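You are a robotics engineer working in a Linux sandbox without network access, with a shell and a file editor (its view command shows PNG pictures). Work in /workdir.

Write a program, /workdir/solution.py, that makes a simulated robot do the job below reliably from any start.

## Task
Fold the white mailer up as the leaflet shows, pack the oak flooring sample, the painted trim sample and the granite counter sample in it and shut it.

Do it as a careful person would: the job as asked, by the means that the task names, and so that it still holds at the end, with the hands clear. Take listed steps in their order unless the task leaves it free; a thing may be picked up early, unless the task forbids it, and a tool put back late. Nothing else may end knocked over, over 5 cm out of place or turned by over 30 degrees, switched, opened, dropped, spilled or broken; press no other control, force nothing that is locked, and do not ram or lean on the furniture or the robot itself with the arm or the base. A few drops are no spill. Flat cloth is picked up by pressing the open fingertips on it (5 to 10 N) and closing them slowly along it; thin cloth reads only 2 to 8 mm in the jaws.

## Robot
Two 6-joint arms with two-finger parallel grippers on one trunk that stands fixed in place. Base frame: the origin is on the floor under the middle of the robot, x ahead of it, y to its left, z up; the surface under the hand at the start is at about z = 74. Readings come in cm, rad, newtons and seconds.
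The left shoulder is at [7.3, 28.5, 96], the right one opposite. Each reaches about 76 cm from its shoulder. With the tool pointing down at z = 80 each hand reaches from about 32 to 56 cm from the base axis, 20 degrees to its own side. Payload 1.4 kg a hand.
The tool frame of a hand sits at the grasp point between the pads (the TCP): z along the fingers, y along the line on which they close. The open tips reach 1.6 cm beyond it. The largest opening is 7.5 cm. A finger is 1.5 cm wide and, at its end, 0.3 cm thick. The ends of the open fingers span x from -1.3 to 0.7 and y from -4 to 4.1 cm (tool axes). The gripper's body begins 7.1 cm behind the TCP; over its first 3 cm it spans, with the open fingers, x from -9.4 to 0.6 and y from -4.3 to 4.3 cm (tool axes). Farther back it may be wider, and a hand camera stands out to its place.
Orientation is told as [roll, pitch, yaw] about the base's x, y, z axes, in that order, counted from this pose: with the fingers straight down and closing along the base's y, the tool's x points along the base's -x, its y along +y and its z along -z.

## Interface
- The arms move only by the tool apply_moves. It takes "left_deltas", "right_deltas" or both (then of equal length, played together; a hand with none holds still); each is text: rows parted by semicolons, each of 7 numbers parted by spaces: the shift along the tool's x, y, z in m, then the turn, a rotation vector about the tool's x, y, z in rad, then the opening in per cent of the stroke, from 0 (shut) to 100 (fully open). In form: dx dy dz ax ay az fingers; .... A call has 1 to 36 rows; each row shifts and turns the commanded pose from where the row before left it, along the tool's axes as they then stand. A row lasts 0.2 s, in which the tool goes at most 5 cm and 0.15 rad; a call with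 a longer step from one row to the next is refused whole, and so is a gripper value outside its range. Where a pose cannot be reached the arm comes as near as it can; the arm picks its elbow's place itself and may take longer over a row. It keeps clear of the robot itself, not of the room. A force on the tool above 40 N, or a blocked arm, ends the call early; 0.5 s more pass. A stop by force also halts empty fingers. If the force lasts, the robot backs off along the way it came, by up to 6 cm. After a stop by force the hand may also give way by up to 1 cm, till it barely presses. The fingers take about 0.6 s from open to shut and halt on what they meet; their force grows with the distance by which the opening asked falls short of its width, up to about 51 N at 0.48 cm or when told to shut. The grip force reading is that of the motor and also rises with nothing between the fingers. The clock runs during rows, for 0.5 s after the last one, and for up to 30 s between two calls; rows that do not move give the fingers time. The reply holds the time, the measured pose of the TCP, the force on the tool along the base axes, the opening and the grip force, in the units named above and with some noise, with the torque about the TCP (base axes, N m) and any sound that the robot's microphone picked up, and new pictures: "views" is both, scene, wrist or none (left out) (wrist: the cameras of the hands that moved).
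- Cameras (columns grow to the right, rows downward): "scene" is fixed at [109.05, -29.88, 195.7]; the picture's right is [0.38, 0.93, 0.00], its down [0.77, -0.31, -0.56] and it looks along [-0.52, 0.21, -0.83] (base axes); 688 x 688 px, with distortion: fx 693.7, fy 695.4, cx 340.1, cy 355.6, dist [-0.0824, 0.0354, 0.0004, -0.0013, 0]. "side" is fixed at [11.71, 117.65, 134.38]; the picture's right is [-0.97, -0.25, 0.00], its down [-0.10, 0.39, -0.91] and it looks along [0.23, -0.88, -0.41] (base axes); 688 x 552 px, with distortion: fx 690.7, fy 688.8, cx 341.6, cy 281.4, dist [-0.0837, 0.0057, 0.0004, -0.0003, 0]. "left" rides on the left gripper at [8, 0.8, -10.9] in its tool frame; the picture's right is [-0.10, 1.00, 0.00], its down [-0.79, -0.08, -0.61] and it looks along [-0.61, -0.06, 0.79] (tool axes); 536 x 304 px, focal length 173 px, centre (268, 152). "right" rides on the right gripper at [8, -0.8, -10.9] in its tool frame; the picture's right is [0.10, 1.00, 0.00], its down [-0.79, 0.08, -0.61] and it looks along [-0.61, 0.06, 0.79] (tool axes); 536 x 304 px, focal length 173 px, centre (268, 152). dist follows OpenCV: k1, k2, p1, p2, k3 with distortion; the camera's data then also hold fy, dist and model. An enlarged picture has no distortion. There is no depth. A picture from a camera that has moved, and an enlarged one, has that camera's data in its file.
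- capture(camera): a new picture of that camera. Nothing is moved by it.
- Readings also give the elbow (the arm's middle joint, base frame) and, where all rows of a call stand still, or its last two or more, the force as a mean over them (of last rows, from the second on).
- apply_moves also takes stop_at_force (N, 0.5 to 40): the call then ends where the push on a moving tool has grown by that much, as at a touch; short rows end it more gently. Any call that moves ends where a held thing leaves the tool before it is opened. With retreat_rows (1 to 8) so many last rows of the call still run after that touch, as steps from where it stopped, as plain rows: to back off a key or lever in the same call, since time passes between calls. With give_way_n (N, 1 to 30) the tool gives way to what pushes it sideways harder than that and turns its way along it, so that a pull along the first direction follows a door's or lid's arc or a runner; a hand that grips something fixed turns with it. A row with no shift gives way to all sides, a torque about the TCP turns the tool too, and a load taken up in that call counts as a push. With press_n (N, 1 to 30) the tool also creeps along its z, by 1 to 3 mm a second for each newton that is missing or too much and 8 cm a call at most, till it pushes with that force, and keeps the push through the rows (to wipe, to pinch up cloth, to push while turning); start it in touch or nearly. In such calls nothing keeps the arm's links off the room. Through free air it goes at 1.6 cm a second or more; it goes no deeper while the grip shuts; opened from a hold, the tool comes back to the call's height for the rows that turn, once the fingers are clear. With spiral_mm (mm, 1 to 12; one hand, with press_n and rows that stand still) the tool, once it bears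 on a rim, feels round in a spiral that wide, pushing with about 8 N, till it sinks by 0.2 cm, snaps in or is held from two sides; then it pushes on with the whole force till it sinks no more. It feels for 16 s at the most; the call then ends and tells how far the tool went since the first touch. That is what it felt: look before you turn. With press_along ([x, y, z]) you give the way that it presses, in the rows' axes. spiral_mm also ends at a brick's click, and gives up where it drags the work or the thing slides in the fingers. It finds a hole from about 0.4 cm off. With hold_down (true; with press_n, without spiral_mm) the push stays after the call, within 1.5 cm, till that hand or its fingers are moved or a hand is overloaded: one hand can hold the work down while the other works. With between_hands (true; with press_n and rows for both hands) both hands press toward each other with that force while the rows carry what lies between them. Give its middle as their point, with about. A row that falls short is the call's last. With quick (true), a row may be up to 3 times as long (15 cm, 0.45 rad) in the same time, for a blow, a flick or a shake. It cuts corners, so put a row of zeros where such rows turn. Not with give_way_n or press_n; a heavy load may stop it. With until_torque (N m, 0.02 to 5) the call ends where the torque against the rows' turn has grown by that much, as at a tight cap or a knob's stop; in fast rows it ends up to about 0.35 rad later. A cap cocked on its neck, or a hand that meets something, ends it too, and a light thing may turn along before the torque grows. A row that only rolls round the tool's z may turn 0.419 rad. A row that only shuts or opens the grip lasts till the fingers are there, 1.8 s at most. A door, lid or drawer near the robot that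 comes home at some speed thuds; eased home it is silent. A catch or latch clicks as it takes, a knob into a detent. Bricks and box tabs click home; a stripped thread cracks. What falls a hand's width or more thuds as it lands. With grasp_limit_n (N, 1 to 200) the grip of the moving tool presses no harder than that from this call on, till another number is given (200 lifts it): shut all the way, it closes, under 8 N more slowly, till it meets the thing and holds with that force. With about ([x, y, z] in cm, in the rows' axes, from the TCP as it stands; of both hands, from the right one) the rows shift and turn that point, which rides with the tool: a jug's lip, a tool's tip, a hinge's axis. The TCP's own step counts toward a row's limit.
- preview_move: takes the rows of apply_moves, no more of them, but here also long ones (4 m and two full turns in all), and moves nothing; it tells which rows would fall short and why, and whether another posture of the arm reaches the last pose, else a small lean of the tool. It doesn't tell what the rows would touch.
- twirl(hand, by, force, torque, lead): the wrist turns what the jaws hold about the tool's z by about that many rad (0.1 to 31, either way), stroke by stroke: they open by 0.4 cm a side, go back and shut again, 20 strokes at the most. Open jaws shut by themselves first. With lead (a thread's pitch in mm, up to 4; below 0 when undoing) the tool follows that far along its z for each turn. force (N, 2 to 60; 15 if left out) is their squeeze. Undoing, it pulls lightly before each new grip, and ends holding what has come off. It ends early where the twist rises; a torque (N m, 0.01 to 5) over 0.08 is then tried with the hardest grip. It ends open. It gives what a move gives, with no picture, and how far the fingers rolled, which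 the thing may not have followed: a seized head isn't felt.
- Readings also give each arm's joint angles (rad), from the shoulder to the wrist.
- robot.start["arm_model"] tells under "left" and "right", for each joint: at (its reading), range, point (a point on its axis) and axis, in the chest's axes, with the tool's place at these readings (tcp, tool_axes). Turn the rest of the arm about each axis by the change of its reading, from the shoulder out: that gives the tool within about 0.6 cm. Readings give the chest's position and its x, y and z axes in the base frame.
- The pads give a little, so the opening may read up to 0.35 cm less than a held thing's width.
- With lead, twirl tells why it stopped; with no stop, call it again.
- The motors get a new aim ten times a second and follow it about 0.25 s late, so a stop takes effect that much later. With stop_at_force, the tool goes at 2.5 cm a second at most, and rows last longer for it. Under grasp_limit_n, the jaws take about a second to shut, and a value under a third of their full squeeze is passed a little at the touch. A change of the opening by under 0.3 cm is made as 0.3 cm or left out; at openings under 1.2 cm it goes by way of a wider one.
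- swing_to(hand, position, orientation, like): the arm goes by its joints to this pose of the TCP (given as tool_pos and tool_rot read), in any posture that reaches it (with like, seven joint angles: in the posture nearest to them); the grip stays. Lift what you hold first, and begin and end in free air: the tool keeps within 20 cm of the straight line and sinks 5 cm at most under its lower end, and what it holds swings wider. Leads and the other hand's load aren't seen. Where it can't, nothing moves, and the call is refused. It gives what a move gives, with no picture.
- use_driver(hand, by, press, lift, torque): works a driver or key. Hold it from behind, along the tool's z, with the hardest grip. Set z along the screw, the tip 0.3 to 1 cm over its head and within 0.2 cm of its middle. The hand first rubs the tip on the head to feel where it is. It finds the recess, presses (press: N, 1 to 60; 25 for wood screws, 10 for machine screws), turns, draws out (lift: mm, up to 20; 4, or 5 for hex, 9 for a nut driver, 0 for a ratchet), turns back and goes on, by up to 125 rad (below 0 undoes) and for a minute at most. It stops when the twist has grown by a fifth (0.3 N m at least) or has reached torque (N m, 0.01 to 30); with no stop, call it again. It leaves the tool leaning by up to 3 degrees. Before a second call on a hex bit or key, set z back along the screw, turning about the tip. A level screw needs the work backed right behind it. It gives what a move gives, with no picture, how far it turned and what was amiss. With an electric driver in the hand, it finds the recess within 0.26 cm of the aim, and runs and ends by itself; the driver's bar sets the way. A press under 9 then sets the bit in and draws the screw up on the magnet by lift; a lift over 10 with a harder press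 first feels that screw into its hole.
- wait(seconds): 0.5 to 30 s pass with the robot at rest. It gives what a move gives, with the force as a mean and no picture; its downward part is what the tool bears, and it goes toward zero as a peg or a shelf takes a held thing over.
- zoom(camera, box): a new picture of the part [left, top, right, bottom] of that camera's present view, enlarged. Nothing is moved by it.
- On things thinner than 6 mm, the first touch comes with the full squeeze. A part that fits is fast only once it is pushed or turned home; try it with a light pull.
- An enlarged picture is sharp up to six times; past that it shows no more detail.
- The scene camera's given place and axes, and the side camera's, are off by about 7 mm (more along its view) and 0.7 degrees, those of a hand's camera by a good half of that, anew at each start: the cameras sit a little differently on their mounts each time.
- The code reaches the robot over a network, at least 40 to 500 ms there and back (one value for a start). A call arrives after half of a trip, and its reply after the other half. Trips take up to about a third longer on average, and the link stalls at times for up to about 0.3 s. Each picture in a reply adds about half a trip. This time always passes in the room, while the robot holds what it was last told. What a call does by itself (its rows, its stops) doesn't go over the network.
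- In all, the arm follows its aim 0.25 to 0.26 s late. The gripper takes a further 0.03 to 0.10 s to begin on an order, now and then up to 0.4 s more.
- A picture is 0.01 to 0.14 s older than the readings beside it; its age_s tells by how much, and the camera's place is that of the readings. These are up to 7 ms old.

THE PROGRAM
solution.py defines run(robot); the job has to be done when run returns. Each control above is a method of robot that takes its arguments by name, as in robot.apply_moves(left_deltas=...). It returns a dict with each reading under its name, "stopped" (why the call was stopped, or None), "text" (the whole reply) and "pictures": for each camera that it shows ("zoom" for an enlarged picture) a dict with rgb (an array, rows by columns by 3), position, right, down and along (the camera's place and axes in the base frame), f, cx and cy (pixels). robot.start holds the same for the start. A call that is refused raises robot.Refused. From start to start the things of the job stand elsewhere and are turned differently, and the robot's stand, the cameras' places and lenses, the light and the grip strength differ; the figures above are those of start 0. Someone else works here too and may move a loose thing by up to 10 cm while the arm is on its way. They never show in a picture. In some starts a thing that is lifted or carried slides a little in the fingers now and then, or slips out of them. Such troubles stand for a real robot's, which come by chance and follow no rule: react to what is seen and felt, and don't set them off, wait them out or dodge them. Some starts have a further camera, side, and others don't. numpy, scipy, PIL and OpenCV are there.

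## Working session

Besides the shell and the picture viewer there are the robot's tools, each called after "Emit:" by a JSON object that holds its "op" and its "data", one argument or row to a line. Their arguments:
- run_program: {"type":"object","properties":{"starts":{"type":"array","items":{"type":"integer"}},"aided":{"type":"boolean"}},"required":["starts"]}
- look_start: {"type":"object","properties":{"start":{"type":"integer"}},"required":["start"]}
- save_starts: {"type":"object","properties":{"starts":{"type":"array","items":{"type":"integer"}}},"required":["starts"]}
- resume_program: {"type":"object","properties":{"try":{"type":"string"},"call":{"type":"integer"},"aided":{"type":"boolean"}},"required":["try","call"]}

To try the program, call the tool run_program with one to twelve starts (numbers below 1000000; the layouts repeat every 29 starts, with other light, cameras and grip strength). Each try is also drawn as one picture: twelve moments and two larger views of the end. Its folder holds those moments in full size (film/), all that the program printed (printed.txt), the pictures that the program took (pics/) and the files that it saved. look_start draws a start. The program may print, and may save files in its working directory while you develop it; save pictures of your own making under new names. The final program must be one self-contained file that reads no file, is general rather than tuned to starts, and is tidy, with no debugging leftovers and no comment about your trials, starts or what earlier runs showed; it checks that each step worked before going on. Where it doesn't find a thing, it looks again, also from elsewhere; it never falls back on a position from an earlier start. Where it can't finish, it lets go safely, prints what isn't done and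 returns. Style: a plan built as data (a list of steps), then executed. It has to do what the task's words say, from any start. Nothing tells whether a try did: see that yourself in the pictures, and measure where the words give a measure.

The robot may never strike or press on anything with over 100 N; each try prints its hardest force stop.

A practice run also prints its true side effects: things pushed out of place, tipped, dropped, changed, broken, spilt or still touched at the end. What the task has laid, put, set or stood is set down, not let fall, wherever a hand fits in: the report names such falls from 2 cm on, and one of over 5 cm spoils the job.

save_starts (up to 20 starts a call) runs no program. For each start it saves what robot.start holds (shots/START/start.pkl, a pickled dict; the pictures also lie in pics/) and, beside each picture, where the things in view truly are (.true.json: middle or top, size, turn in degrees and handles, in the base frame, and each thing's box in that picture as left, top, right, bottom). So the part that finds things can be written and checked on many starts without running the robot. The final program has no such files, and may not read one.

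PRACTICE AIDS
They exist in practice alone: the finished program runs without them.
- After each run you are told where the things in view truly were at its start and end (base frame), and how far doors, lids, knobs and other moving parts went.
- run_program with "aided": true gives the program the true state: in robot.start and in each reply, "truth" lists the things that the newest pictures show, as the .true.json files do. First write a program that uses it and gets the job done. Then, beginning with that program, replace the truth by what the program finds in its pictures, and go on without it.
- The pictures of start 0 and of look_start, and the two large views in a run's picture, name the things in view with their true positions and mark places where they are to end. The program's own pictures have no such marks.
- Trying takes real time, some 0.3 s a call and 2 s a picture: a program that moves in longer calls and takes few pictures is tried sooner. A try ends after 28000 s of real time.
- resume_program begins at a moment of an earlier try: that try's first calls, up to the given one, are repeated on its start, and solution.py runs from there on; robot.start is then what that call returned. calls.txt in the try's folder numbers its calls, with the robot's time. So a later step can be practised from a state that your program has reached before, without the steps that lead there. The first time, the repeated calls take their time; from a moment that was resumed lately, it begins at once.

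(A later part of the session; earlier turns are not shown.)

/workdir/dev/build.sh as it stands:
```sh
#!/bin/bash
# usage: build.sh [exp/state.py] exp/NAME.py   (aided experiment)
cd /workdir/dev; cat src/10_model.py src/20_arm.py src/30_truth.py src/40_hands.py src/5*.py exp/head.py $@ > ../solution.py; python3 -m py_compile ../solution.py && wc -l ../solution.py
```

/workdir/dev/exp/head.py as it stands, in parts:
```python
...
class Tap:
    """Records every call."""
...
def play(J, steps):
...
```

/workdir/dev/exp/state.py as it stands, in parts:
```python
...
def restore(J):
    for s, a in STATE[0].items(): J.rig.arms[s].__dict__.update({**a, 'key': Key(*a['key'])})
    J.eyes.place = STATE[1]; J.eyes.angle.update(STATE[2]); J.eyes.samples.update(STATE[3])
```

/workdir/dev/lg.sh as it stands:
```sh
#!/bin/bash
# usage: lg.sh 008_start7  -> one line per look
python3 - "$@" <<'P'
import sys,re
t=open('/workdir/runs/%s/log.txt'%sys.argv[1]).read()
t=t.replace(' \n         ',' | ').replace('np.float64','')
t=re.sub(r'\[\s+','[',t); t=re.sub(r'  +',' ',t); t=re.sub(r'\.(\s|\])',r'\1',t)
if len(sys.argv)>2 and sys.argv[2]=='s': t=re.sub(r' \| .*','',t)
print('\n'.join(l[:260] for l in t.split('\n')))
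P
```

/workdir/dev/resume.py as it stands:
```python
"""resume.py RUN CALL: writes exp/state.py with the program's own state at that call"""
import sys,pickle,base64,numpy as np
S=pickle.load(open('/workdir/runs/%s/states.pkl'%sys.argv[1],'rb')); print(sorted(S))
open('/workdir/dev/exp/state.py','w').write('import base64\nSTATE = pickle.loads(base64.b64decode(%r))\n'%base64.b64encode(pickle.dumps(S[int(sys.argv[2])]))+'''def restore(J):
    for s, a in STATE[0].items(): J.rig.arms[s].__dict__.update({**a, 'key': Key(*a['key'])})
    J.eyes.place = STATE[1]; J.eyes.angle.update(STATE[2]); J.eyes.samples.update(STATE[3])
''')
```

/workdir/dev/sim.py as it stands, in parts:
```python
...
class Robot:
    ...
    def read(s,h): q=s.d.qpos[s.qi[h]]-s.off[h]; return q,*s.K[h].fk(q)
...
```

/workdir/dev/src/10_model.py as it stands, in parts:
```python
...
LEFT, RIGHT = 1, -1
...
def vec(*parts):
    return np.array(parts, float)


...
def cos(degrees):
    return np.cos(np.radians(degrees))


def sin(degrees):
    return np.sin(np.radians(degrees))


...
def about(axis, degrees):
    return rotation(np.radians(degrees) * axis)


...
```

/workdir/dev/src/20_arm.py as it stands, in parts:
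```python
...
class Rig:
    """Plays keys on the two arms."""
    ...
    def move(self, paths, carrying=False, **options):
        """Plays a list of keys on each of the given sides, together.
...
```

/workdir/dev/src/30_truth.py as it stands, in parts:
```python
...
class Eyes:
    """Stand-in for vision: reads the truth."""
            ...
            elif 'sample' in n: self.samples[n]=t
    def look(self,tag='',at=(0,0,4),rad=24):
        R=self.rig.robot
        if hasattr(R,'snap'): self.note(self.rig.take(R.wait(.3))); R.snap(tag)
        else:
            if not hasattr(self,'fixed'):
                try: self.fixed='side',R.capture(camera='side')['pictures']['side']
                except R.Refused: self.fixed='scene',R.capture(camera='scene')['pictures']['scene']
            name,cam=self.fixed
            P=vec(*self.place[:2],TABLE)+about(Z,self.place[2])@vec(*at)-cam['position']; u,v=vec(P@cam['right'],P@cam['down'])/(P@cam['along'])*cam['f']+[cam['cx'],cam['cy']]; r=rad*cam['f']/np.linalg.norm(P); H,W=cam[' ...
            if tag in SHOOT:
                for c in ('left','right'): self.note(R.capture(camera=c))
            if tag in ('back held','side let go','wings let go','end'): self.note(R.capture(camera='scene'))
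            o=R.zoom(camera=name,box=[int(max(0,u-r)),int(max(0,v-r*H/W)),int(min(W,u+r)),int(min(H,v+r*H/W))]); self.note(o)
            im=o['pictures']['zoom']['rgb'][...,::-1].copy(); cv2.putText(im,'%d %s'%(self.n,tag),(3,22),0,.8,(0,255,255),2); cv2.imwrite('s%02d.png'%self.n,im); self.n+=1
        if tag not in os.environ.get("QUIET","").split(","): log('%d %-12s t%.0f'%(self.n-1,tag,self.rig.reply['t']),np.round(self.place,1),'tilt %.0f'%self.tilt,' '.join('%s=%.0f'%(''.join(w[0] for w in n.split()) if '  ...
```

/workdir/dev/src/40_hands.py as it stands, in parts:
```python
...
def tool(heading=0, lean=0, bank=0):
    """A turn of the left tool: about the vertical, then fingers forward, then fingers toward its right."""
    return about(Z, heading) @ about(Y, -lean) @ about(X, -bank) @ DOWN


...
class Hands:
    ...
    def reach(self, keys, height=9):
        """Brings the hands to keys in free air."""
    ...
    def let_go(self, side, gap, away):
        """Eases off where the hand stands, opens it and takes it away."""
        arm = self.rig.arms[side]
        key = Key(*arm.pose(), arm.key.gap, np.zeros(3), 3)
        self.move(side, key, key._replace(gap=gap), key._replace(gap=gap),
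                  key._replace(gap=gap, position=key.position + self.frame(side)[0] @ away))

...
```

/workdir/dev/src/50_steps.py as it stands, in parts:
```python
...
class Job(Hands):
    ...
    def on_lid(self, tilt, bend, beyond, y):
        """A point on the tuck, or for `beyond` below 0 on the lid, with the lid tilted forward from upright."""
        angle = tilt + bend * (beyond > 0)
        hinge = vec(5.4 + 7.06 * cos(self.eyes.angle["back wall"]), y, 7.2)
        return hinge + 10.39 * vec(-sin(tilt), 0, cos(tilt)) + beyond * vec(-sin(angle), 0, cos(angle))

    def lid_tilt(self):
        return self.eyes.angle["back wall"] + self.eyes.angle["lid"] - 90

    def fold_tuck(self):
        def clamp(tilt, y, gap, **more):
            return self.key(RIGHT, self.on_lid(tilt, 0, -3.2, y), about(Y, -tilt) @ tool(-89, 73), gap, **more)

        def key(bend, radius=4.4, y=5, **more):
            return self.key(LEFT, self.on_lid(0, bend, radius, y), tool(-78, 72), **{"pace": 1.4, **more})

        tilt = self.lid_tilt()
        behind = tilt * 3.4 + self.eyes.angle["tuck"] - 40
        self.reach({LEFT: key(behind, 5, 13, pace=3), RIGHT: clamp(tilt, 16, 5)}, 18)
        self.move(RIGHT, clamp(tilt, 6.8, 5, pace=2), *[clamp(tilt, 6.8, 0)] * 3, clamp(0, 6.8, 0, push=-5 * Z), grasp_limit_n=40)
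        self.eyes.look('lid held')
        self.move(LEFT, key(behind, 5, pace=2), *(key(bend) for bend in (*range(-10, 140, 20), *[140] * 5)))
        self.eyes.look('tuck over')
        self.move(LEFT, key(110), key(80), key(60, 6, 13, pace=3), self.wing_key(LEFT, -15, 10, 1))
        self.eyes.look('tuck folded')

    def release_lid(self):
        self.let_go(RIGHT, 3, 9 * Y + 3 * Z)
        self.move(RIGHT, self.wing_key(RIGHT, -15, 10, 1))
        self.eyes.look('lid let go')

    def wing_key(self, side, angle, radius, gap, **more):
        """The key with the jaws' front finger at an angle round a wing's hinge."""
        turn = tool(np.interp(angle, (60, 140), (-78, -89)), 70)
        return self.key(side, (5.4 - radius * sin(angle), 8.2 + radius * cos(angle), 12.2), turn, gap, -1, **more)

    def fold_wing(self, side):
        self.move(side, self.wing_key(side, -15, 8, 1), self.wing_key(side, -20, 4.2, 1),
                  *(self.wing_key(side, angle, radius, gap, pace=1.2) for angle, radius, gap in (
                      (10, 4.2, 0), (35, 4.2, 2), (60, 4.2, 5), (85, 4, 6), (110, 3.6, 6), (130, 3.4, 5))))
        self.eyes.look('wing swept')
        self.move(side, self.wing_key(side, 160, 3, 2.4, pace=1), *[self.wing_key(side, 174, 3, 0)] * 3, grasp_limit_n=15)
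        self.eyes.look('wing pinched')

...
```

Emit:
{"op": "resume_program", "data": {
  "try": "030_start25",
  "call": 131,
  "aided": true
}}

```text
start 25: the program ran to its end; ended at 420 s after 192 calls; force stops 0; side effects: sample box flap is still touched; picture: runs/032_start25/film.png
truly, at the start (base frame, cm): white mailer middle [39.4, 3.9, 74.1], turned -99.0 degrees; oak flooring sample middle [41.2, 39.4, 74.8], turned 143.0 degrees; white mailer inside top [39.8, 3.9, 74.3], turned -99.0 degrees; painted trim sample middle [52.7, -32.2, 74.8], turned 8.0 degrees; granite counter sample middle [55.7, -18.2, 74.8], turned 105.0 degrees; white mailer left front ear middle [32.4, 16.5, 74.1], turned to -0.0 degrees (shut 90.0, open 0.0); white mailer front wall middle [30.6, 5.2, 74.1], turned to 0.0 degrees (shut 90.0, open 0.0); white mailer left outer wall middle [41.3, 16.7, 74.1], turned to -0.0 degrees (shut 90.0, open 0.0); white mailer left wall top middle [41.9, 20.5, 74.1], turned to 0.0 degrees (shut 90.0, open 0.0); white mailer left inner wall middle [42.5, 24.3, 74.1], turned to 0.0 degrees (shut 90.0, open 0.0); white mailer right front ear middle [29.0, -6.0, 74.1], turned to -0.0 degrees (shut 90.0, open 0.0); white mailer left back ear middle [49.8, 13.9, 74.1], turned to 0.0 degrees (shut 90.0, open 0.0); white mailer back wall middle [48.3, 2.6, 74.1], turned to -0.0 degrees (shut 90.0, open 0.0); white mailer right outer wall middle [37.5, -8.8, 74.1], turned to -0.0 degrees (shut 90.0, open 0.0); white mailer right wall top middle [36.9, -12.7, 74.1], turned to 0.0 degrees (shut 90.0, open 0.0); white mailer right back ear middle [46.4, -8.7, 74.1], turned to 0.0 degrees (shut 90.0, open 0.0)
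truly, at the end (base frame, cm): white mailer middle [32.8, 0.3, 74.1], turned -77.0 degrees; oak flooring sample middle [33.1, -0.4, 75.1], turned 108.0 degrees; white mailer inside top [33.2, 0.4, 74.3], turned -77.0 degrees; painted trim sample middle [32.5, 0.1, 76.7], turned 102.0 degrees; white mailer left lid wing middle [30.6, 7.6, 81.5], turned to 102.8 degrees (shut 90.0, open 0.0); white mailer left wall top middle [30.8, 9.1, 81.3], turned to 88.1 degrees (shut 90.0, open 0.0); white mailer tuck flap middle [26.3, -1.2, 87.9], turned to 1.2 degrees (shut 90.0, open 0.0); white mailer lid middle [33.4, 0.4, 83.8], turned to 59.7 degrees (shut 90.0, open 0.0); white mailer left outer wall middle [30.7, 9.4, 77.7], turned to 89.6 degrees (shut 90.0, open 0.0); white mailer right wall top middle [34.8, -8.5, 81.3], turned to 87.8 degrees (shut 90.0, open 0.0); white mailer right lid wing middle [34.0, -7.8, 81.5], turned to 91.9 degrees (shut 90.0, open 0.0); white mailer front wall middle [27.5, -0.9, 77.7], turned to 89.5 degrees (shut 90.0, open 0.0); white mailer right outer wall middle [34.8, -8.8, 77.7], turned to 89.6 degrees (shut 90.0, open 0.0); white mailer right front ear middle [31.8, -9.2, 77.6], turned to 89.5 degrees (shut 90.0, open 0.0); white mailer right inner wall middle [34.7, -8.1, 77.8], turned to 91.6 degrees (shut 90.0, open 0.0); white mailer right back ear middle [37.6, -7.9, 77.5], turned to 89.5 degrees (shut 90.0, open 0.0)
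truly, parts that move: white mailer left front ear turns from 90 (shut) to 0 (open) degrees: -0 at the start, -70.2 to 91.6 on the way, 89.5 at the end; white mailer front wall turns from 90 (shut) to 0 (open) degrees: 0 at the start, 0 to 158.9 on the way, 89.5 at the end; white mailer left outer wall turns from 90 (shut) to 0 (open) degrees: -0 at the start, -0 to 90.4 on the way, 89.6 at the end; white mailer left wall top turns from 90 (shut) to 0 (open) degrees: 0 at the start, 0 to 89.5 on the way, 88.1 at the end; white mailer left inner wall turns from 90 (shut) to 0 (open) degrees: 0 at the start, 0 to 131.1 on the way, 91.3 at the end; white mailer right front ear turns from 90 (shut) to 0 (open) degrees: -0 at the start, -70.2 to 90.1 on the way, 89.5 at the end; white mailer left back ear turns from 90 (shut) to 0 (open) degrees: 0 at the start, 0 to 90.4 on the way, 89.5 at the end; white mailer back wall turns from 90 (shut) to 0 (open) degrees: -0 at the start, -0.4 to 91.1 on the way, 91.1 at the end
```

```bash
cd /workdir/dev; ./lg.sh 032_start25 | cut -c1-200
```

```text
== roll_side [1] call 0
0 inner down t199 [37.5 1.2 -1 ] tilt 0 fw=90 bw=91 lfe=91 lbe=90 low=90 lwt=27 liw=93 rfe=83 rbe=89 rwt=9 riw=37 | l tip [1.9 7.3 5.8] gap 4.43 F [-1 2 2] r tip [3.5 -8.8 3.6] gap 0.22 F [3 2 4]
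== seat_side [1] call 5
1 level t203 [37.7 1.1 -2 ] tilt 0 lwt=33 liw=130 | l tip [1.5 8.6 2.3] gap 2.33 F [-0 -0 20] r tip [3.5 -8.8 3.6] gap 0.22 F [3 2 4]
2 squeeze t206 [37.6 1.1 -2 ] tilt 0 lwt=57 liw=122 | l tip [1.7 9.2 2.2] gap 0.84 F [0 -2 8] r tip [3.6 -8.8 3.6] gap 0.22 F [2 1 4]
3 open t208 [37.6 1.1 -2 ] tilt 0 lfe=90 lwt=71 liw=105 | l tip [1.6 9.1 2 ] gap 1.36 F [-2 -1 20] r tip [3.5 -8.8 3.6] gap 0.22 F [3 2 5]
4 ease t210 [37.6 1.1 -2 ] tilt 0 lwt=68 liw=102 | l tip [1.7 8.9 2.2] gap 1.98 F [-0 -1 1] r tip [3.5 -8.8 3.6] gap 0.22 F [0 1 7]
5 level t212 [37.6 1.1 -2 ] tilt 0 lwt=78 liw=89 | l tip [1.5 8.7 1.9] gap 2.26 F [-2 -2 17] r tip [3.5 -8.8 3.6] gap 0.22 F [1 1 4]
6 squeeze t215 [37.6 1.1 -2 ] tilt 0 lwt=71 liw=109 | l tip [1.6 9.1 2 ] gap 0.87 F [-2 -1 17] r tip [3.5 -8.9 3.6] gap 0.22 F [2 0 5]
7 open t216 [37.6 1.1 -2 ] tilt 0 lwt=69 | l tip [1.6 8.9 1.9] gap 1.36 F [-5 1 24] r tip [3.5 -8.9 3.6] gap 0.22 F [2 0 4]
8 ease t219 [37.6 1.1 -2 ] tilt 0 | l tip [1.7 8.7 2.1] gap 1.95 F [-2 -0 3] r tip [3.5 -8.9 3.6] gap 0.22 F [-0 0 7]
9 level t221 [37.6 1.1 -2 ] tilt 0 | l tip [1.5 8.6 1.9] gap 2.26 F [-2 0 18] r tip [3.5 -8.9 3.6] gap 0.22 F [1 0 4]
10 squeeze t223 [37.6 1 -2 ] tilt 0 | l tip [1.7 9.2 2 ] gap 0.87 F [-1 -1 6] r tip [3.5 -8.8 3.6] gap 0.22 F [2 1 4]
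11 open t225 [37.6 1 -2 ] tilt 0 lwt=74 liw=98 | l tip [1.5 8.9 1.8] gap 1.64 F [-0 0 22] r tip [3.5 -8.8 3.6] gap 0.22 F [2 2 4]
12 ease t227 [37.6 1 -2 ] tilt 0 liw=95 | l tip [1.7 8.8 2 ] gap 2.05 F [-1 -2 4] r tip [3.5 -8.8 3.6] gap 0.22 F [1 1 6]
13 level t230 [37.6 1 -2 ] tilt 0 lwt=85 liw=82 | l tip [1.5 8.6 1.8] gap 2.33 F [-0 1 16] r tip [3.5 -8.8 3.6] gap 0.22 F [1 1 6]
14 squeeze t232 [37.6 0.9 -2 ] tilt 0 lwt=71 liw=109 | l tip [1.5 9.1 1.9] gap 0.87 F [0 -0 20] r tip [3.5 -8.8 3.6] gap 0.22 F [2 -0 5]
 call 35 heard: click, click
15 open t234 [37.6 0.9 -2 ] tilt 0 lwt=85 liw=95 | l tip [1.5 9 1.8] gap 1.36 F [-0 1 17] r tip [3.5 -8.8 3.6] gap 0.22 F [1 1 5]
16 ease t236 [37.6 0.9 -2 ] tilt 0 liw=94 | l tip [1.6 8.8 1.9] gap 1.95 F [0 0 2] r tip [3.5 -8.8 3.6] gap 0.22 F [-0 1 6]
17 home t238 [37.6 0.9 -2 ] tilt 0 lwt=88 | l tip [1.5 8.9 1.7] gap 1.95 F [-2 0 23] r tip [3.5 -8.8 3.6] gap 0.22 F [2 1 4]
18 clamped t240 [37.6 0.9 -2 ] tilt 0 liw=92 | l tip [1.6 9 1.8] gap 0.93 F [-1 2 10] r tip [3.5 -8.8 3.6] gap 0.22 F [2 1 5]
== release_back_ear [] call 44
19 ear let go t242 [37.6 0.9 -2 ] tilt 0 | l tip [1.6 9.1 1.8] gap 0.90 F [0 2 12] r tip [3.4 -8.5 9.5] gap 2.01 F [-0 -0 -2]
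== raise_side [-1] call 46
20 outer half t254 [37.8 1 -1 ] tilt 1 rfe=87 row=23 rwt=11 riw=44 | l tip [1.6 9 1.8] gap 0.90 F [-0 0 10] r tip [0.7 -18.2 1.6] gap 0.00 F [-2 0 1]
21 outer up t258 [37.8 1 -1 ] tilt 1 lwt=90 rfe=89 row=80 rwt=16 riw=60 | l tip [1.6 9 1.8] gap 0.90 F [-0 -0 11] r tip [1.4 -8.2 7.6] gap 6.51 F [2 -1 -6]
== roll_side [-1] call 55
22 inner down t260 [37.9 1 0 ] tilt 1 row=90 rwt=25 riw=106 | l tip [1.6 9.1 1.8] gap 0.90 F [0 -1 10] r tip [1.4 -7.2 4.9] gap 4.25 F [-1 -2 3]
== seat_side [-1] call 59
23 level t265 [37.9 1.1 0 ] tilt 0 rwt=52 riw=114 | l tip [1.6 9 1.8] gap 0.90 F [-0 -0 11] r tip [1.8 -8.6 2.1] gap 2.20 F [-2 2 21]
24 squeeze t268 [37.9 1.1 0 ] tilt 0 rwt=64 riw=116 | l tip [1.6 9 1.8] gap 0.90 F [0 -0 9] r tip [1.9 -9.1 2.1] gap 0.87 F [-5 -1 16]
25 open t269 [37.9 1.1 0 ] tilt 0 rwt=71 riw=105 | l tip [1.6 9 1.8] gap 0.90 F [0 -0 9] r tip [1.9 -8.9 1.9] gap 1.36 F [-3 -0 25]
26 ease t272 [37.9 1.1 0 ] tilt 0 riw=99 | l tip [1.6 9 1.8] gap 0.90 F [-3 0 11] r tip [2.1 -8.6 2.2] gap 1.98 F [1 2 6]
27 level t274 [37.9 1.1 0 ] tilt 0 rwt=85 riw=82 | l tip [1.6 9 1.8] gap 0.90 F [-1 1 11] r tip [1.9 -8.5 1.8] gap 2.26 F [-1 -0 19]
28 squeeze t276 [37.9 1.1 0 ] tilt 0 rwt=78 riw=103 | l tip [1.6 9 1.8] gap 0.90 F [0 0 11] r tip [1.9 -9 1.9] gap 0.87 F [-2 -1 20]
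 call 73 heard: click, click
29 open t278 [37.9 1.1 0 ] tilt 0 rwt=88 riw=92 | l tip [1.6 9 1.8] gap 0.90 F [0 0 8] r tip [1.9 -8.9 1.7] gap 1.36 F [-1 -0 22]
30 ease t280 [37.9 1.1 0 ] tilt 0 | l tip [1.6 9 1.8] gap 0.90 F [0 1 12] r tip [2 -8.6 1.9] gap 1.95 F [-2 -0 5]
31 home t282 [37.9 1.1 0 ] tilt 0 | l tip [1.6 9 1.8] gap 0.90 F [0 0 9] r tip [1.6 -8.8 1.5] gap 1.95 F [-2 -1 25]
32 clamped t284 [37.9 1.1 0 ] tilt 0 | l tip [1.6 9 1.8] gap 0.90 F [-1 1 11] r tip [1.9 -9 1.8] gap 0.90 F [-1 -1 13]
== carry [(1, -1), array([38., 0., 0])] call 82
33 carried t286 [37.7 0.3 0 ] tilt 0 | l tip [1.7 8.9 2 ] gap 0.90 F [-1 2 1] r tip [2.2 -9.1 2 ] gap 0.90 F [1 2 0]
== release_side [1] call 84
34 side let go t288 [37.8 0.3 0 ] tilt 1 | l tip [0.1 8.8 10.9] gap 2.98 F [1 -2 -1] r tip [2.1 -9.1 2 ] gap 0.90 F [-0 2 2]
== release_side [-1] call 89
35 side let go t291 [38 -0.1 0 ] tilt 0 | l tip [-0.1 9.1 10.9] gap 2.98 F [2 0 -0] r tip [0 -8.5 10.2] gap 2.98 F [0 -1 -5]
== pack ['oak flooring sample', 0] call 94
 oak flooring sample 1 [41.2 39.4 53 ] 25 0.225
36 gripped t299 [38 -0.1 0 ] tilt 0 | l tip [3.1 39.4 0.5] gap 5.33 F [-1 0 1] r tip [-3.8 -24.8 13.4] gap 7.50 F [1 -0 0]
37 over box t304 [38 -0.1 0 ] tilt 0 | l tip [-0.4 0.2 11.4] gap 5.33 F [-6 3 -0] r tip [-3.8 -24.8 13.4] gap 7.50 F [0 0 -0]
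 call 105 the left forearm leant on something, up to 8 N
38 set down t307 [37.8 0 0 ] tilt 0 fw=89 bw=88 | l tip [0.2 -0.3 1.2] gap 5.33 F [2 0 3] r tip [-3.6 -24.9 13.4] gap 7.50 F [0 0 1]
39 packed t312 [37.5 0.5 -1 ] tilt 0 | l tip [-1.3 22.5 11.2] gap 6.14 F [2 -0 -0] r tip [-2.8 -25.5 13.4] gap 7.50 F [-0 1 -1]
== pack ['painted trim sample', 1] call 110
 painted trim sample -1 [52.7 -32.2 -82 ] 25 0.225
40 gripped t319 [37.5 0.5 -1 ] tilt 0 | l tip [-4 24.9 13.2] gap 7.32 F [-1 0 -1] r tip [15.6 -32.5 0.3] gap 5.30 F [0 -0 1]
41 over box t325 [37.5 0.5 -1 ] tilt 0 | l tip [-4 24.9 13.2] gap 7.32 F [-0 1 0] r tip [-0.1 -0.1 10.5] gap 5.30 F [-4 -4 -1]
 call 121 the right forearm leant on something, up to 6 N
42 set down t327 [37.5 0.5 -1 ] tilt 0 | l tip [-4 24.9 13.3] gap 7.32 F [-1 0 0] r tip [0.9 0.5 2.4] gap 5.30 F [4 3 5]
43 packed t332 [37.4 0.5 -1 ] tilt 0 | l tip [-3.9 24.9 13.3] gap 7.32 F [0 1 -1] r tip [-1.2 -23.2 10.9] gap 6.11 F [-2 -0 -1]
== pack ['granite counter sample', 2] call 126
 granite counter sample -1 [55.7 -18.2 195 ] 25 0.12329131125869211
44 gripped t343 [37.4 0.5 -1 ] tilt 0 | l tip [-3.9 25 13.2] gap 7.32 F [0 0 0] r tip [18.4 -18.2 0.3] gap 4.96 F [0 1 1]
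45 over box t352 [37.4 0.5 -1 ] tilt 0 | l tip [-3.9 25 13.2] gap 7.32 F [-1 1 -1] r tip [-0.6 -0.2 10.3] gap 4.96 F [-4 -4 -2]
 call 138 the right forearm leant on something, up to 8 N
46 set down t355 [37.4 0.5 -1 ] tilt 1 lid=-4 | l tip [-3.9 25 13.2] gap 7.32 F [-1 1 0] r tip [1.6 1.3 5.2] gap 4.96 F [2 1 2]
 call 140 the right forearm leant on something, up to 7 N
47 packed t359 [37.6 0.3 0 ] tilt 0 | l tip [-3.6 25.3 13.2] gap 7.32 F [-0 -0 -1] r tip [-2 -22.5 11.1] gap 5.67 F [-2 1 -0]
== fold_tuck [] call 143
48 lid held t368 [37.2 0.5 -2 ] tilt 0 lid=-2 | l tip [10 13.1 20.3] gap 0.00 F [-1 -1 -0] r tip [6.1 -6.8 14.1] gap 0.25 F [3 -0 6]
49 tuck over t374 [36.2 0.3 4 ] tilt 0 bw=90 tuck=7 rw=7 | l tip [7.2 5.3 16.4] gap 0.00 F [0 3 5] r tip [5.9 -7 14.1] gap 0.28 F [-1 -1 5]
50 tuck folded t378 [35.3 0.8 2 ] tilt 0 tuck=1 rw=4 | l tip [8.6 17.7 12 ] gap 0.90 F [-3 -2 1] r tip [6.3 -7.1 14 ] gap 0.25 F [-1 0 4]
== fold_wing [1] call 154
51 wing swept t381 [35.3 0.7 3 ] tilt 0 lw=122 | l tip [4.9 6.3 11.7] gap 5.05 F [-2 1 -1] r tip [6.2 -7.1 14 ] gap 0.25 F [-1 1 4]
52 wing pinched t383 [35.2 0.7 3 ] tilt 0 lw=139 rw=5 | l tip [4.7 5.4 11.5] gap 3.07 F [5 1 0] r tip [6.4 -7.2 14 ] gap 0.25 F [-1 0 4]
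== release_lid [] call 158
53 lid let go t387 [34.9 0.3 7 ] tilt 0 lw=172 | l tip [5.5 5.5 11.5] gap 0.56 F [0 -0 0] r tip [7.5 -18.2 12.3] gap 0.90 F [0 -1 1]
== fold_wing [-1] call 163
54 wing swept t392 [34.6 0.3 7 ] tilt 0 rw=124 | l tip [5.7 5.4 11.4] gap 0.56 F [0 1 1] r tip [5.3 -6.4 11.6] gap 4.96 F [-1 -2 1]
55 wing pinched t393 [34.6 0.3 7 ] tilt 0 rw=138 | l tip [5.7 5.4 11.4] gap 0.56 F [-1 1 -1] r tip [4.6 -5.4 11.6] gap 3.22 F [0 -1 -0]
== release_wings [] call 167
56 wings let go t398 [34.2 0.4 5 ] tilt 0 lw=103 rw=92 | l tip [3.2 16.8 12 ] gap 6.04 F [-0 -1 -4] r tip [4.9 -16.8 12.3] gap 6.01 F [-3 3 2]
== shut_lid [] call 173
57 by lid t402 [34.2 0.4 5 ] tilt 0 | l tip [7.2 13.2 17.6] gap 7.32 F [-1 0 0] r tip [1.4 -20.8 12.3] gap 6.01 F [2 -1 -2]
58 lid 47 t407 [34.2 0.4 5 ] tilt 0 lid=60 | l tip [-1 4.9 13.2] gap 3.88 F [0 -1 5] r tip [1.4 -20.8 12.3] gap 6.01 F [2 -1 -1]
59 lid 63 t409 [34.2 0.4 5 ] tilt 0 lid=76 | l tip [-2.2 5 10.8] gap 3.56 F [1 -1 -2] r tip [1.4 -20.8 12.3] gap 6.01 F [1 0 -0]
60 lid down t413 [32.8 0.3 13 ] tilt 0 lid=88 | l tip [-2.7 4.3 8.1] gap 7.47 F [-0 0 7] r tip [-0.1 -21.1 12.3] gap 6.01 F [1 0 -1]
61 lid let go t415 [32.8 0.3 13 ] tilt 0 lid=60 | l tip [-2.7 8.2 14.6] gap 7.47 F [1 0 -2] r tip [-0.1 -21 12.3] gap 6.01 F [2 -0 -0]
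62 end t419 [32.8 0.3 13 ] tilt 0 | l tip [-2.6 8.2 14.6] gap 7.47 F [0 -1 -1] r tip [-0.1 -21.1 12.3] gap 6.01 F [1 0 -1]
```

```bash
cd /workdir/dev
mkdir -p /tmp/v; cd /workdir/runs/032_start25; python3 - <<'P'
import cv2,numpy as np
ims=[cv2.resize(cv2.imread('s%02d.png'%i),(560,449)) for i in (38,46,48,49,50,52,56,58,62)]
cv2.imwrite('/workdir/pics/m.png',np.vstack([np.hstack(ims[k:k+3]) for k in (0,3,6)]))
P
```

```text
(no output)
```

View /workdir/pics/m.png

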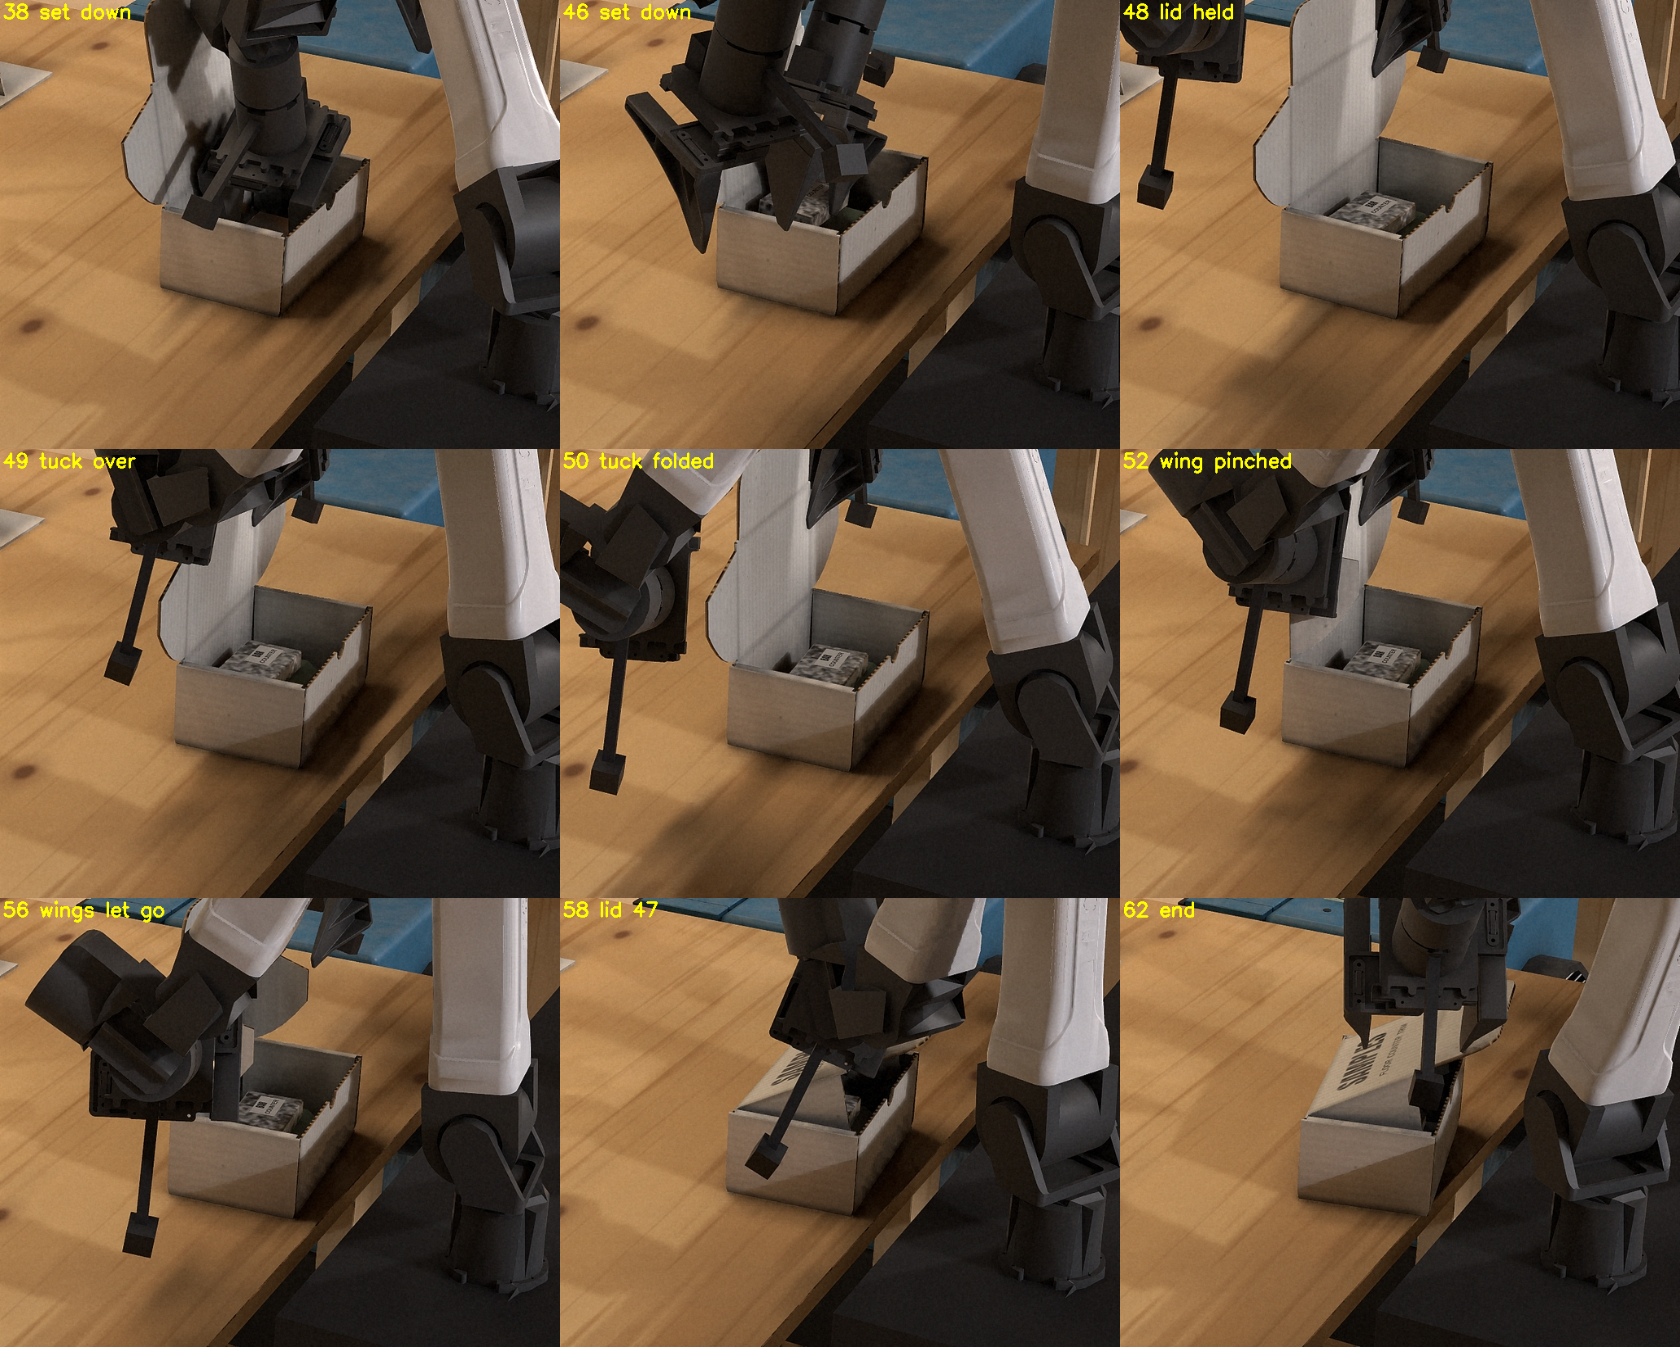

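```bash
cd /workdir/dev; python3 - <<'P'
p='src/50_steps.py'; t=open(p).read()
a=t.index("    def fold_tuck(self):"); b=t.index("    def release_lid")
t=t[:a]+'''    def fold_tuck(self):
        def clamp(tilt, y, gap, **more):
            return self.key(RIGHT, self.on_lid(tilt, 0, -6.3, y), about(Y, -tilt) @ tool(-89, 73), gap, **more)

        def key(bend, radius=4.6, y=3.5, **more):
            return self.key(LEFT, self.on_lid(0, bend, radius, y), tool(-78, 72), **{"pace": 1.4, **more})

        tilt = self.lid_tilt()
        behind = tilt * 3.4 + self.eyes.angle["tuck"] - 40
        self.reach({LEFT: key(behind, 5, 13, pace=3), RIGHT: clamp(tilt, 16, 5)}, 18)
        self.move(RIGHT, clamp(tilt, 5.2, 5, pace=2), *[clamp(tilt, 5.2, 0)] * 3, clamp(0, 5.2, 0, push=-5 * Z), grasp_limit_n=200)
        self.eyes.look('lid held')
        self.move(LEFT, key(behind, 5, pace=2), key(-10))
        for bends in ((-10, 0, 10, 20, 30, 40), (50, 60, 70, 80, 90), (100, 110, 120, 130, 140, 140, 140, 140, 140)):
            pushes = [3.5 * vec(-cos(bend), 0, -sin(bend)) for bend in bends]
            self.rig.move({LEFT: [key(bend, push=push) for bend, push in zip(bends, pushes)],
                           RIGHT: [clamp(0, 5.2, 0, push=-5 * Z - push * (1, 0, 0)) for push in pushes]})
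            self.eyes.look('tuck over')
        self.rig.move({LEFT: [key(110), key(80), key(60, 6, 13, pace=3), self.wing_key(LEFT, -15, 10, 1)], RIGHT: [clamp(0, 5.2, 0, push=-5 * Z)]})
        self.eyes.look('tuck folded')

'''+t[b:]
t=t.replace("self.let_go(RIGHT, 3, 9 * Y + 3 * Z)","self.let_go(RIGHT, 3, 11 * Y + 3 * Z)")
t=t.replace("*[self.wing_key(side, 174, 3, 0)] * 3, grasp_limit_n=15)","*[self.wing_key(side, 174, 3, 0)] * 6, grasp_limit_n=25)")
open(p,'w').write(t)
p='src/30_truth.py'; t=open(p).read()
t=t.replace("def look(self,tag='',at=(0,0,4),rad=24):\n","def look(self,tag='',at=(0,0,4),rad=24):\n        if self.angle['right outer wall']>80 and self.angle['right inner wall']>80: at=(0,0,9); rad=26\n")
open(p,'w').write(t)
P
cat > exp/e29.py <<'P'
def run(robot):
    rig = Rig(Tap(robot)); J = Job(rig, Eyes(rig)); restore(J); A = J.eyes.angle
    play(J, [('fold_tuck',), ('fold_wing', 1), ('release_lid',), ('fold_wing', -1), ('release_wings',), ('shut_lid',)])
P
python3 resume.py 032_start25 143; ./build.sh exp/state.py exp/e29.py;  RES=032_start25:143 N=200 python3 pre.py 26 | cut -c1-120 | tail -32
```

```text
[0, 5, 44, 46, 55, 59, 82, 84, 89, 94, 110, 126, 143, 154, 158, 163, 167, 173]
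852 ../solution.py
== fold_tuck [] call 0
0 lid held     t7 [37.3  2.8 -1. ] tilt 0 fw=89 bw=85 lid=5 lfe=90 lbe=90 low=90 lwt=90 liw=90 rfe=90 rbe=90 row=90 rwt=
1 tuck over    t12 [37.7  3.8  4.9] tilt 0 lid=8 tuck=48 rw=8 
2 tuck over    t14 [37.9  5.2  8.3] tilt 0 tuck=101 rw=5 
3 tuck over    t17 [37.8  6.9  6.8] tilt 0 lid=4 tuck=152 rw=0 
4 tuck folded  t20 [38.3  9.   5.1] tilt 0 tuck=81 
== fold_wing [1] call 17
5 wing swept   t25 [38.1  9.1  5.7] tilt 0 lw=130 
6 wing pinched t27 [37.8  8.9  7.7] tilt 0 lw=172 rw=3 
== release_lid [] call 21
7 lid let go   t31 [37.9  8.6  7.7] tilt 0 bw=87 lid=3 
== fold_wing [-1] call 26
8 wing swept   t35 [37.6  8.5  7.9] tilt 0 bw=85 lid=5 rw=127 
9 wing pinched t37 [37.5  8.6  6.7] tilt 0 rw=172 
== release_wings [] call 30
10 wings let go t41 [37.4  8.8  6. ] tilt 0 lid=-4 lw=103 rw=97 
== shut_lid [] call 36
11 by lid       t44 [37.4  8.8  6. ] tilt 0  
12 lid 47       t49 [37.5  8.5  4.1] tilt 0 lid=48 tuck=113 
13 lid 63       t51 [38.   8.4 -1.1] tilt 0 lid=70 tuck=104 
14 lid down     t55 [38.   8.4 -1. ] tilt 0 bw=90 lid=92 tuck=87 
15 lid let go   t58 [38.   8.5 -1. ] tilt 0 bw=85 lid=54 tuck=81 
16 end          t61 [38.   8.5 -1. ] tilt 0  
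{}
```

```bash
cd /workdir/dev; python3 - <<'P'
p='src/50_steps.py'; t=open(p).read()
a=t.index("        self.move(LEFT, key(behind, 5, pace=2), key(-10))"); b=t.index("    def release_lid")
t=t[:a]+'''        held, strokes = self.rig.arms[RIGHT].key, []
        self.move(LEFT, key(behind, 5, pace=2), key(-10))
        for bends in ((-10, 0, 10, 20, 30, 40), (50, 60, 70, 80, 90), (100, 110, 120, 130, 135, 135, 135, 135, 135)):
            keys = [key(bend, push=3.5 * vec(-cos(bend), 0, -sin(bend))) for bend in bends]
            strokes.append({LEFT: keys, RIGHT: [held._replace(push=held.push - k.push * (1, 1, 0)) for k in keys]})
        for stroke in strokes:
            self.rig.move(stroke)
            self.eyes.look('tuck over')
        self.rig.move({LEFT: [key(110), key(80), key(60, 6, 13, pace=3), self.wing_key(LEFT, -15, 10, 1)], RIGHT: [held]})
        self.eyes.look('tuck folded')

'''+t[b:]
open(p,'w').write(t)
P
./build.sh exp/state.py exp/e29.py;  RES=032_start25:143 N=200 python3 pre.py 26 | cut -c1-120 | head -8
```

```text
854 ../solution.py
== fold_tuck [] call 0
0 lid held     t7 [37.3  2.8 -1. ] tilt 0 fw=89 bw=85 lid=5 lfe=90 lbe=90 low=90 lwt=90 liw=90 rfe=90 rbe=90 row=90 rwt=
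1 tuck over    t12 [37.   2.4  3.5] tilt 0 lid=8 tuck=48 rw=4 
2 tuck over    t14 [37.1  2.4  3. ] tilt 0 tuck=96 
3 tuck over    t16 [37.1  2.7 -0.3] tilt 0 lid=6 tuck=154 rw=1 
4 tuck folded  t20 [37.1  2.7 -0.5] tilt 0 tuck=82 
== fold_wing [1] call 17
5 wing swept   t24 [37.2  2.8 -1.1] tilt 0 lw=125 
```

Emit:
{"op": "resume_program", "data": {
  "try": "032_start25",
  "call": 274,
  "aided": true
}}

```text
start 25: the program ran to its end; ended at 424 s after 55 calls; force stops 0; side effects: sample box flap is still touched; picture: runs/033_start25/film.png
truly, at the start (base frame, cm): white mailer middle [39.4, 3.9, 74.1], turned -99.0 degrees; oak flooring sample middle [41.2, 39.4, 74.8], turned 143.0 degrees; white mailer inside top [39.8, 3.9, 74.3], turned -99.0 degrees; painted trim sample middle [52.7, -32.2, 74.8], turned 8.0 degrees; granite counter sample middle [55.7, -18.2, 74.8], turned 105.0 degrees; white mailer left front ear middle [32.4, 16.5, 74.1], turned to -0.0 degrees (shut 90.0, open 0.0); white mailer front wall middle [30.6, 5.2, 74.1], turned to 0.0 degrees (shut 90.0, open 0.0); white mailer left outer wall middle [41.3, 16.7, 74.1], turned to -0.0 degrees (shut 90.0, open 0.0); white mailer left wall top middle [41.9, 20.5, 74.1], turned to 0.0 degrees (shut 90.0, open 0.0); white mailer left inner wall middle [42.5, 24.3, 74.1], turned to 0.0 degrees (shut 90.0, open 0.0); white mailer right front ear middle [29.0, -6.0, 74.1], turned to -0.0 degrees (shut 90.0, open 0.0); white mailer left back ear middle [49.8, 13.9, 74.1], turned to 0.0 degrees (shut 90.0, open 0.0); white mailer back wall middle [48.3, 2.6, 74.1], turned to -0.0 degrees (shut 90.0, open 0.0); white mailer right outer wall middle [37.5, -8.8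, 74.1], turned to -0.0 degrees (shut 90.0, open 0.0); white mailer right wall top middle [36.9, -12.7, 74.1], turned to 0.0 degrees (shut 90.0, open 0.0); white mailer right back ear middle [46.4, -8.7, 74.1], turned to 0.0 degrees (shut 90.0, open 0.0)
truly, at the end (base frame, cm): white mailer middle [34.9, 1.9, 74.1], turned -86.0 degrees; painted trim sample middle [35.0, 2.1, 76.7], turned 89.0 degrees; granite counter sample middle [35.7, 3.0, 78.3], turned -90.0 degrees; white mailer left lid wing middle [33.9, 9.4, 82.2], turned to 103.0 degrees (shut 90.0, open 0.0); white mailer left wall top middle [34.3, 10.9, 81.3], turned to 88.1 degrees (shut 90.0, open 0.0); white mailer tuck flap middle [28.6, 1.4, 87.8], turned to 29.5 degrees (shut 90.0, open 0.0); white mailer lid middle [36.0, 1.9, 84.3], turned to 52.8 degrees (shut 90.0, open 0.0); white mailer left outer wall middle [34.2, 11.2, 77.7], turned to 89.6 degrees (shut 90.0, open 0.0); white mailer right wall top middle [35.6, -7.1, 81.3], turned to 87.8 degrees (shut 90.0, open 0.0); white mailer front wall middle [29.5, 1.5, 77.7], turned to 89.7 degrees (shut 90.0, open 0.0); white mailer right lid wing middle [35.0, -6.0, 82.2], turned to 96.7 degrees (shut 90.0, open 0.0); white mailer right outer wall middle [35.6, -7.5, 77.7], turned to 89.6 degrees (shut 90.0, open 0.0); white mailer right inner wall middle [35.6, -6.8, 77.8], turned to 91.6 degrees (shut 90.0, open 0.0); white mailer back wall middle [40.3, 2.2, 77.7], turned to 91.0 degrees (shut 90.0, open 0.0)
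truly, parts that move: white mailer left front ear turns from 90 (shut) to 0 (open) degrees: -0 at the start, -0 to 91.5 on the way, 89.5 at the end; white mailer front wall turns from 90 (shut) to 0 (open) degrees: 0 at the start, 0 to 90.3 on the way, 89.7 at the end; white mailer left outer wall turns from 90 (shut) to 0 (open) degrees: -0 at the start, -0 to 90.4 on the way, 89.6 at the end; white mailer left wall top turns from 90 (shut) to 0 (open) degrees: 0 at the start, 0 to 89.5 on the way, 88.1 at the end; white mailer left inner wall turns from 90 (shut) to 0 (open) degrees: 0 at the start, 0 to 131.1 on the way, 91.3 at the end; white mailer right front ear turns from 90 (shut) to 0 (open) degrees: -0 at the start, -0 to 90.1 on the way, 89.5 at the end; white mailer left back ear turns from 90 (shut) to 0 (open) degrees: 0 at the start, 0 to 90.4 on the way, 89.5 at the end; white mailer back wall turns from 90 (shut) to 0 (open) degrees: -0 at the start, -0 to 91.1 on the way, 91 at the end
```

```bash
cd /workdir/dev; ./lg.sh 033_start25 | cut -c1-200; cd /workdir/runs/033_start25; python3 - <<'P'
import cv2,numpy as np
ims=[cv2.resize(cv2.imread('s%02d.png'%i),(560,449)) for i in (0,1,2,3,4,11,12,13,14)]
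cv2.imwrite('/workdir/pics/m.png',np.vstack([np.hstack(ims[k:k+3]) for k in (0,3,6)]))
P
```

```text
== fold_tuck [] call 0
0 lid held t367 [37.4 2 -2 ] tilt 0 fw=89 bw=89 lfe=90 lbe=90 low=90 lwt=88 liw=91 rfe=90 rbe=90 row=90 rwt=88 riw=92 | l tip [9.8 11.7 20.4] gap 0.00 F [-1 0 -0] r tip [5.9 -6.8 11 ] gap 0.22 F [0 -1
1 tuck over t372 [36.6 1.6 4 ] tilt 0 lid=2 tuck=29 rw=8 | l tip [4.8 4 21 ] gap 0.00 F [5 1 2] r tip [5.9 -7.2 11 ] gap 0.28 F [-4 -4 6]
2 tuck over t373 [36.6 1.6 4 ] tilt 0 tuck=56 | l tip [4 3.7 19.2] gap 0.00 F [1 3 9] r tip [5.7 -7 11 ] gap 0.28 F [-1 -2 3]
3 tuck over t376 [36.6 1.7 2 ] tilt 0 lid=0 tuck=63 rw=6 | l tip [6.3 3.2 18 ] gap 0.00 F [-1 1 9] r tip [5.7 -6.7 11 ] gap 0.25 F [0 -2 4]
4 tuck folded t380 [35.9 2.2 2 ] tilt 0 lid=-1 tuck=32 rw=4 | l tip [9 17.4 12 ] gap 0.99 F [-2 -2 -1] r tip [6 -7.1 11 ] gap 0.25 F [-1 -0 3]
== fold_wing [1] call 17
5 wing swept t384 [36 2.2 2 ] tilt 0 lw=124 | l tip [4.7 6.1 11.8] gap 4.99 F [-5 1 1] r tip [5.9 -7.1 11 ] gap 0.25 F [-1 -0 4]
6 wing pinched t387 [35.6 2.1 3 ] tilt 0 lw=172 | l tip [5.6 5.3 11.6] gap 0.65 F [-2 -1 0] r tip [6.1 -7.1 11 ] gap 0.25 F [-1 -0 2]
== release_lid [] call 21
7 lid let go t391 [35.5 1.9 5 ] tilt 0 rw=1 | l tip [5.6 5.3 11.6] gap 0.59 F [-0 -1 -1] r tip [7.8 -17.8 12.2] gap 0.99 F [1 -1 0]
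== fold_wing [-1] call 26
8 wing swept t395 [35.3 1.8 6 ] tilt 0 rw=126 | l tip [5.7 5.2 11.6] gap 0.59 F [1 3 -0] r tip [5 -6.1 11.9] gap 4.99 F [-6 -2 -0]
9 wing pinched t398 [34.9 1.9 4 ] tilt 0 rw=172 | l tip [5.7 5.3 11.6] gap 0.59 F [-1 1 -0] r tip [5.6 -5.3 11.8] gap 0.59 F [6 -0 0]
== release_wings [] call 30
10 wings let go t402 [35 1.9 4 ] tilt 0 lw=103 rw=97 | l tip [3.9 16.6 12.3] gap 6.04 F [-0 -0 -2] r tip [4 -16.5 12.6] gap 6.04 F [0 -0 0]
== shut_lid [] call 36
11 by lid t406 [35 1.9 4 ] tilt 0 | l tip [6.4 13.2 17.4] gap 7.50 F [-1 -0 0] r tip [1.6 -20.8 12.3] gap 6.04 F [-1 0 0]
12 lid 47 t410 [35 1.9 4 ] tilt 0 bw=91 lid=61 | l tip [-1.2 4.9 13 ] gap 3.72 F [-1 -1 1] r tip [1.6 -20.8 12.3] gap 6.04 F [-1 0 0]
13 lid 63 t412 [35 1.9 4 ] tilt 0 lid=77 | l tip [-2.5 4.8 10.6] gap 3.72 F [0 0 -0] r tip [1.6 -20.8 12.3] gap 6.04 F [-2 0 0]
14 lid down t416 [34.9 1.9 4 ] tilt 0 lid=87 tuck=29 | l tip [-4.5 3.8 8.2] gap 7.50 F [0 0 7] r tip [1.7 -20.8 12.3] gap 6.04 F [-1 1 -1]
15 lid let go t419 [34.9 1.9 4 ] tilt 0 lid=53 | l tip [-3.1 8 14.4] gap 7.50 F [-1 -1 -3] r tip [1.7 -20.8 12.3] gap 6.04 F [-2 1 -1]
16 end t423 [34.9 1.9 4 ] tilt 0 | l tip [-3.1 8 14.4] gap 7.50 F [0 -1 -1] r tip [1.7 -20.8 12.3] gap 6.04 F [-0 1 0]
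```

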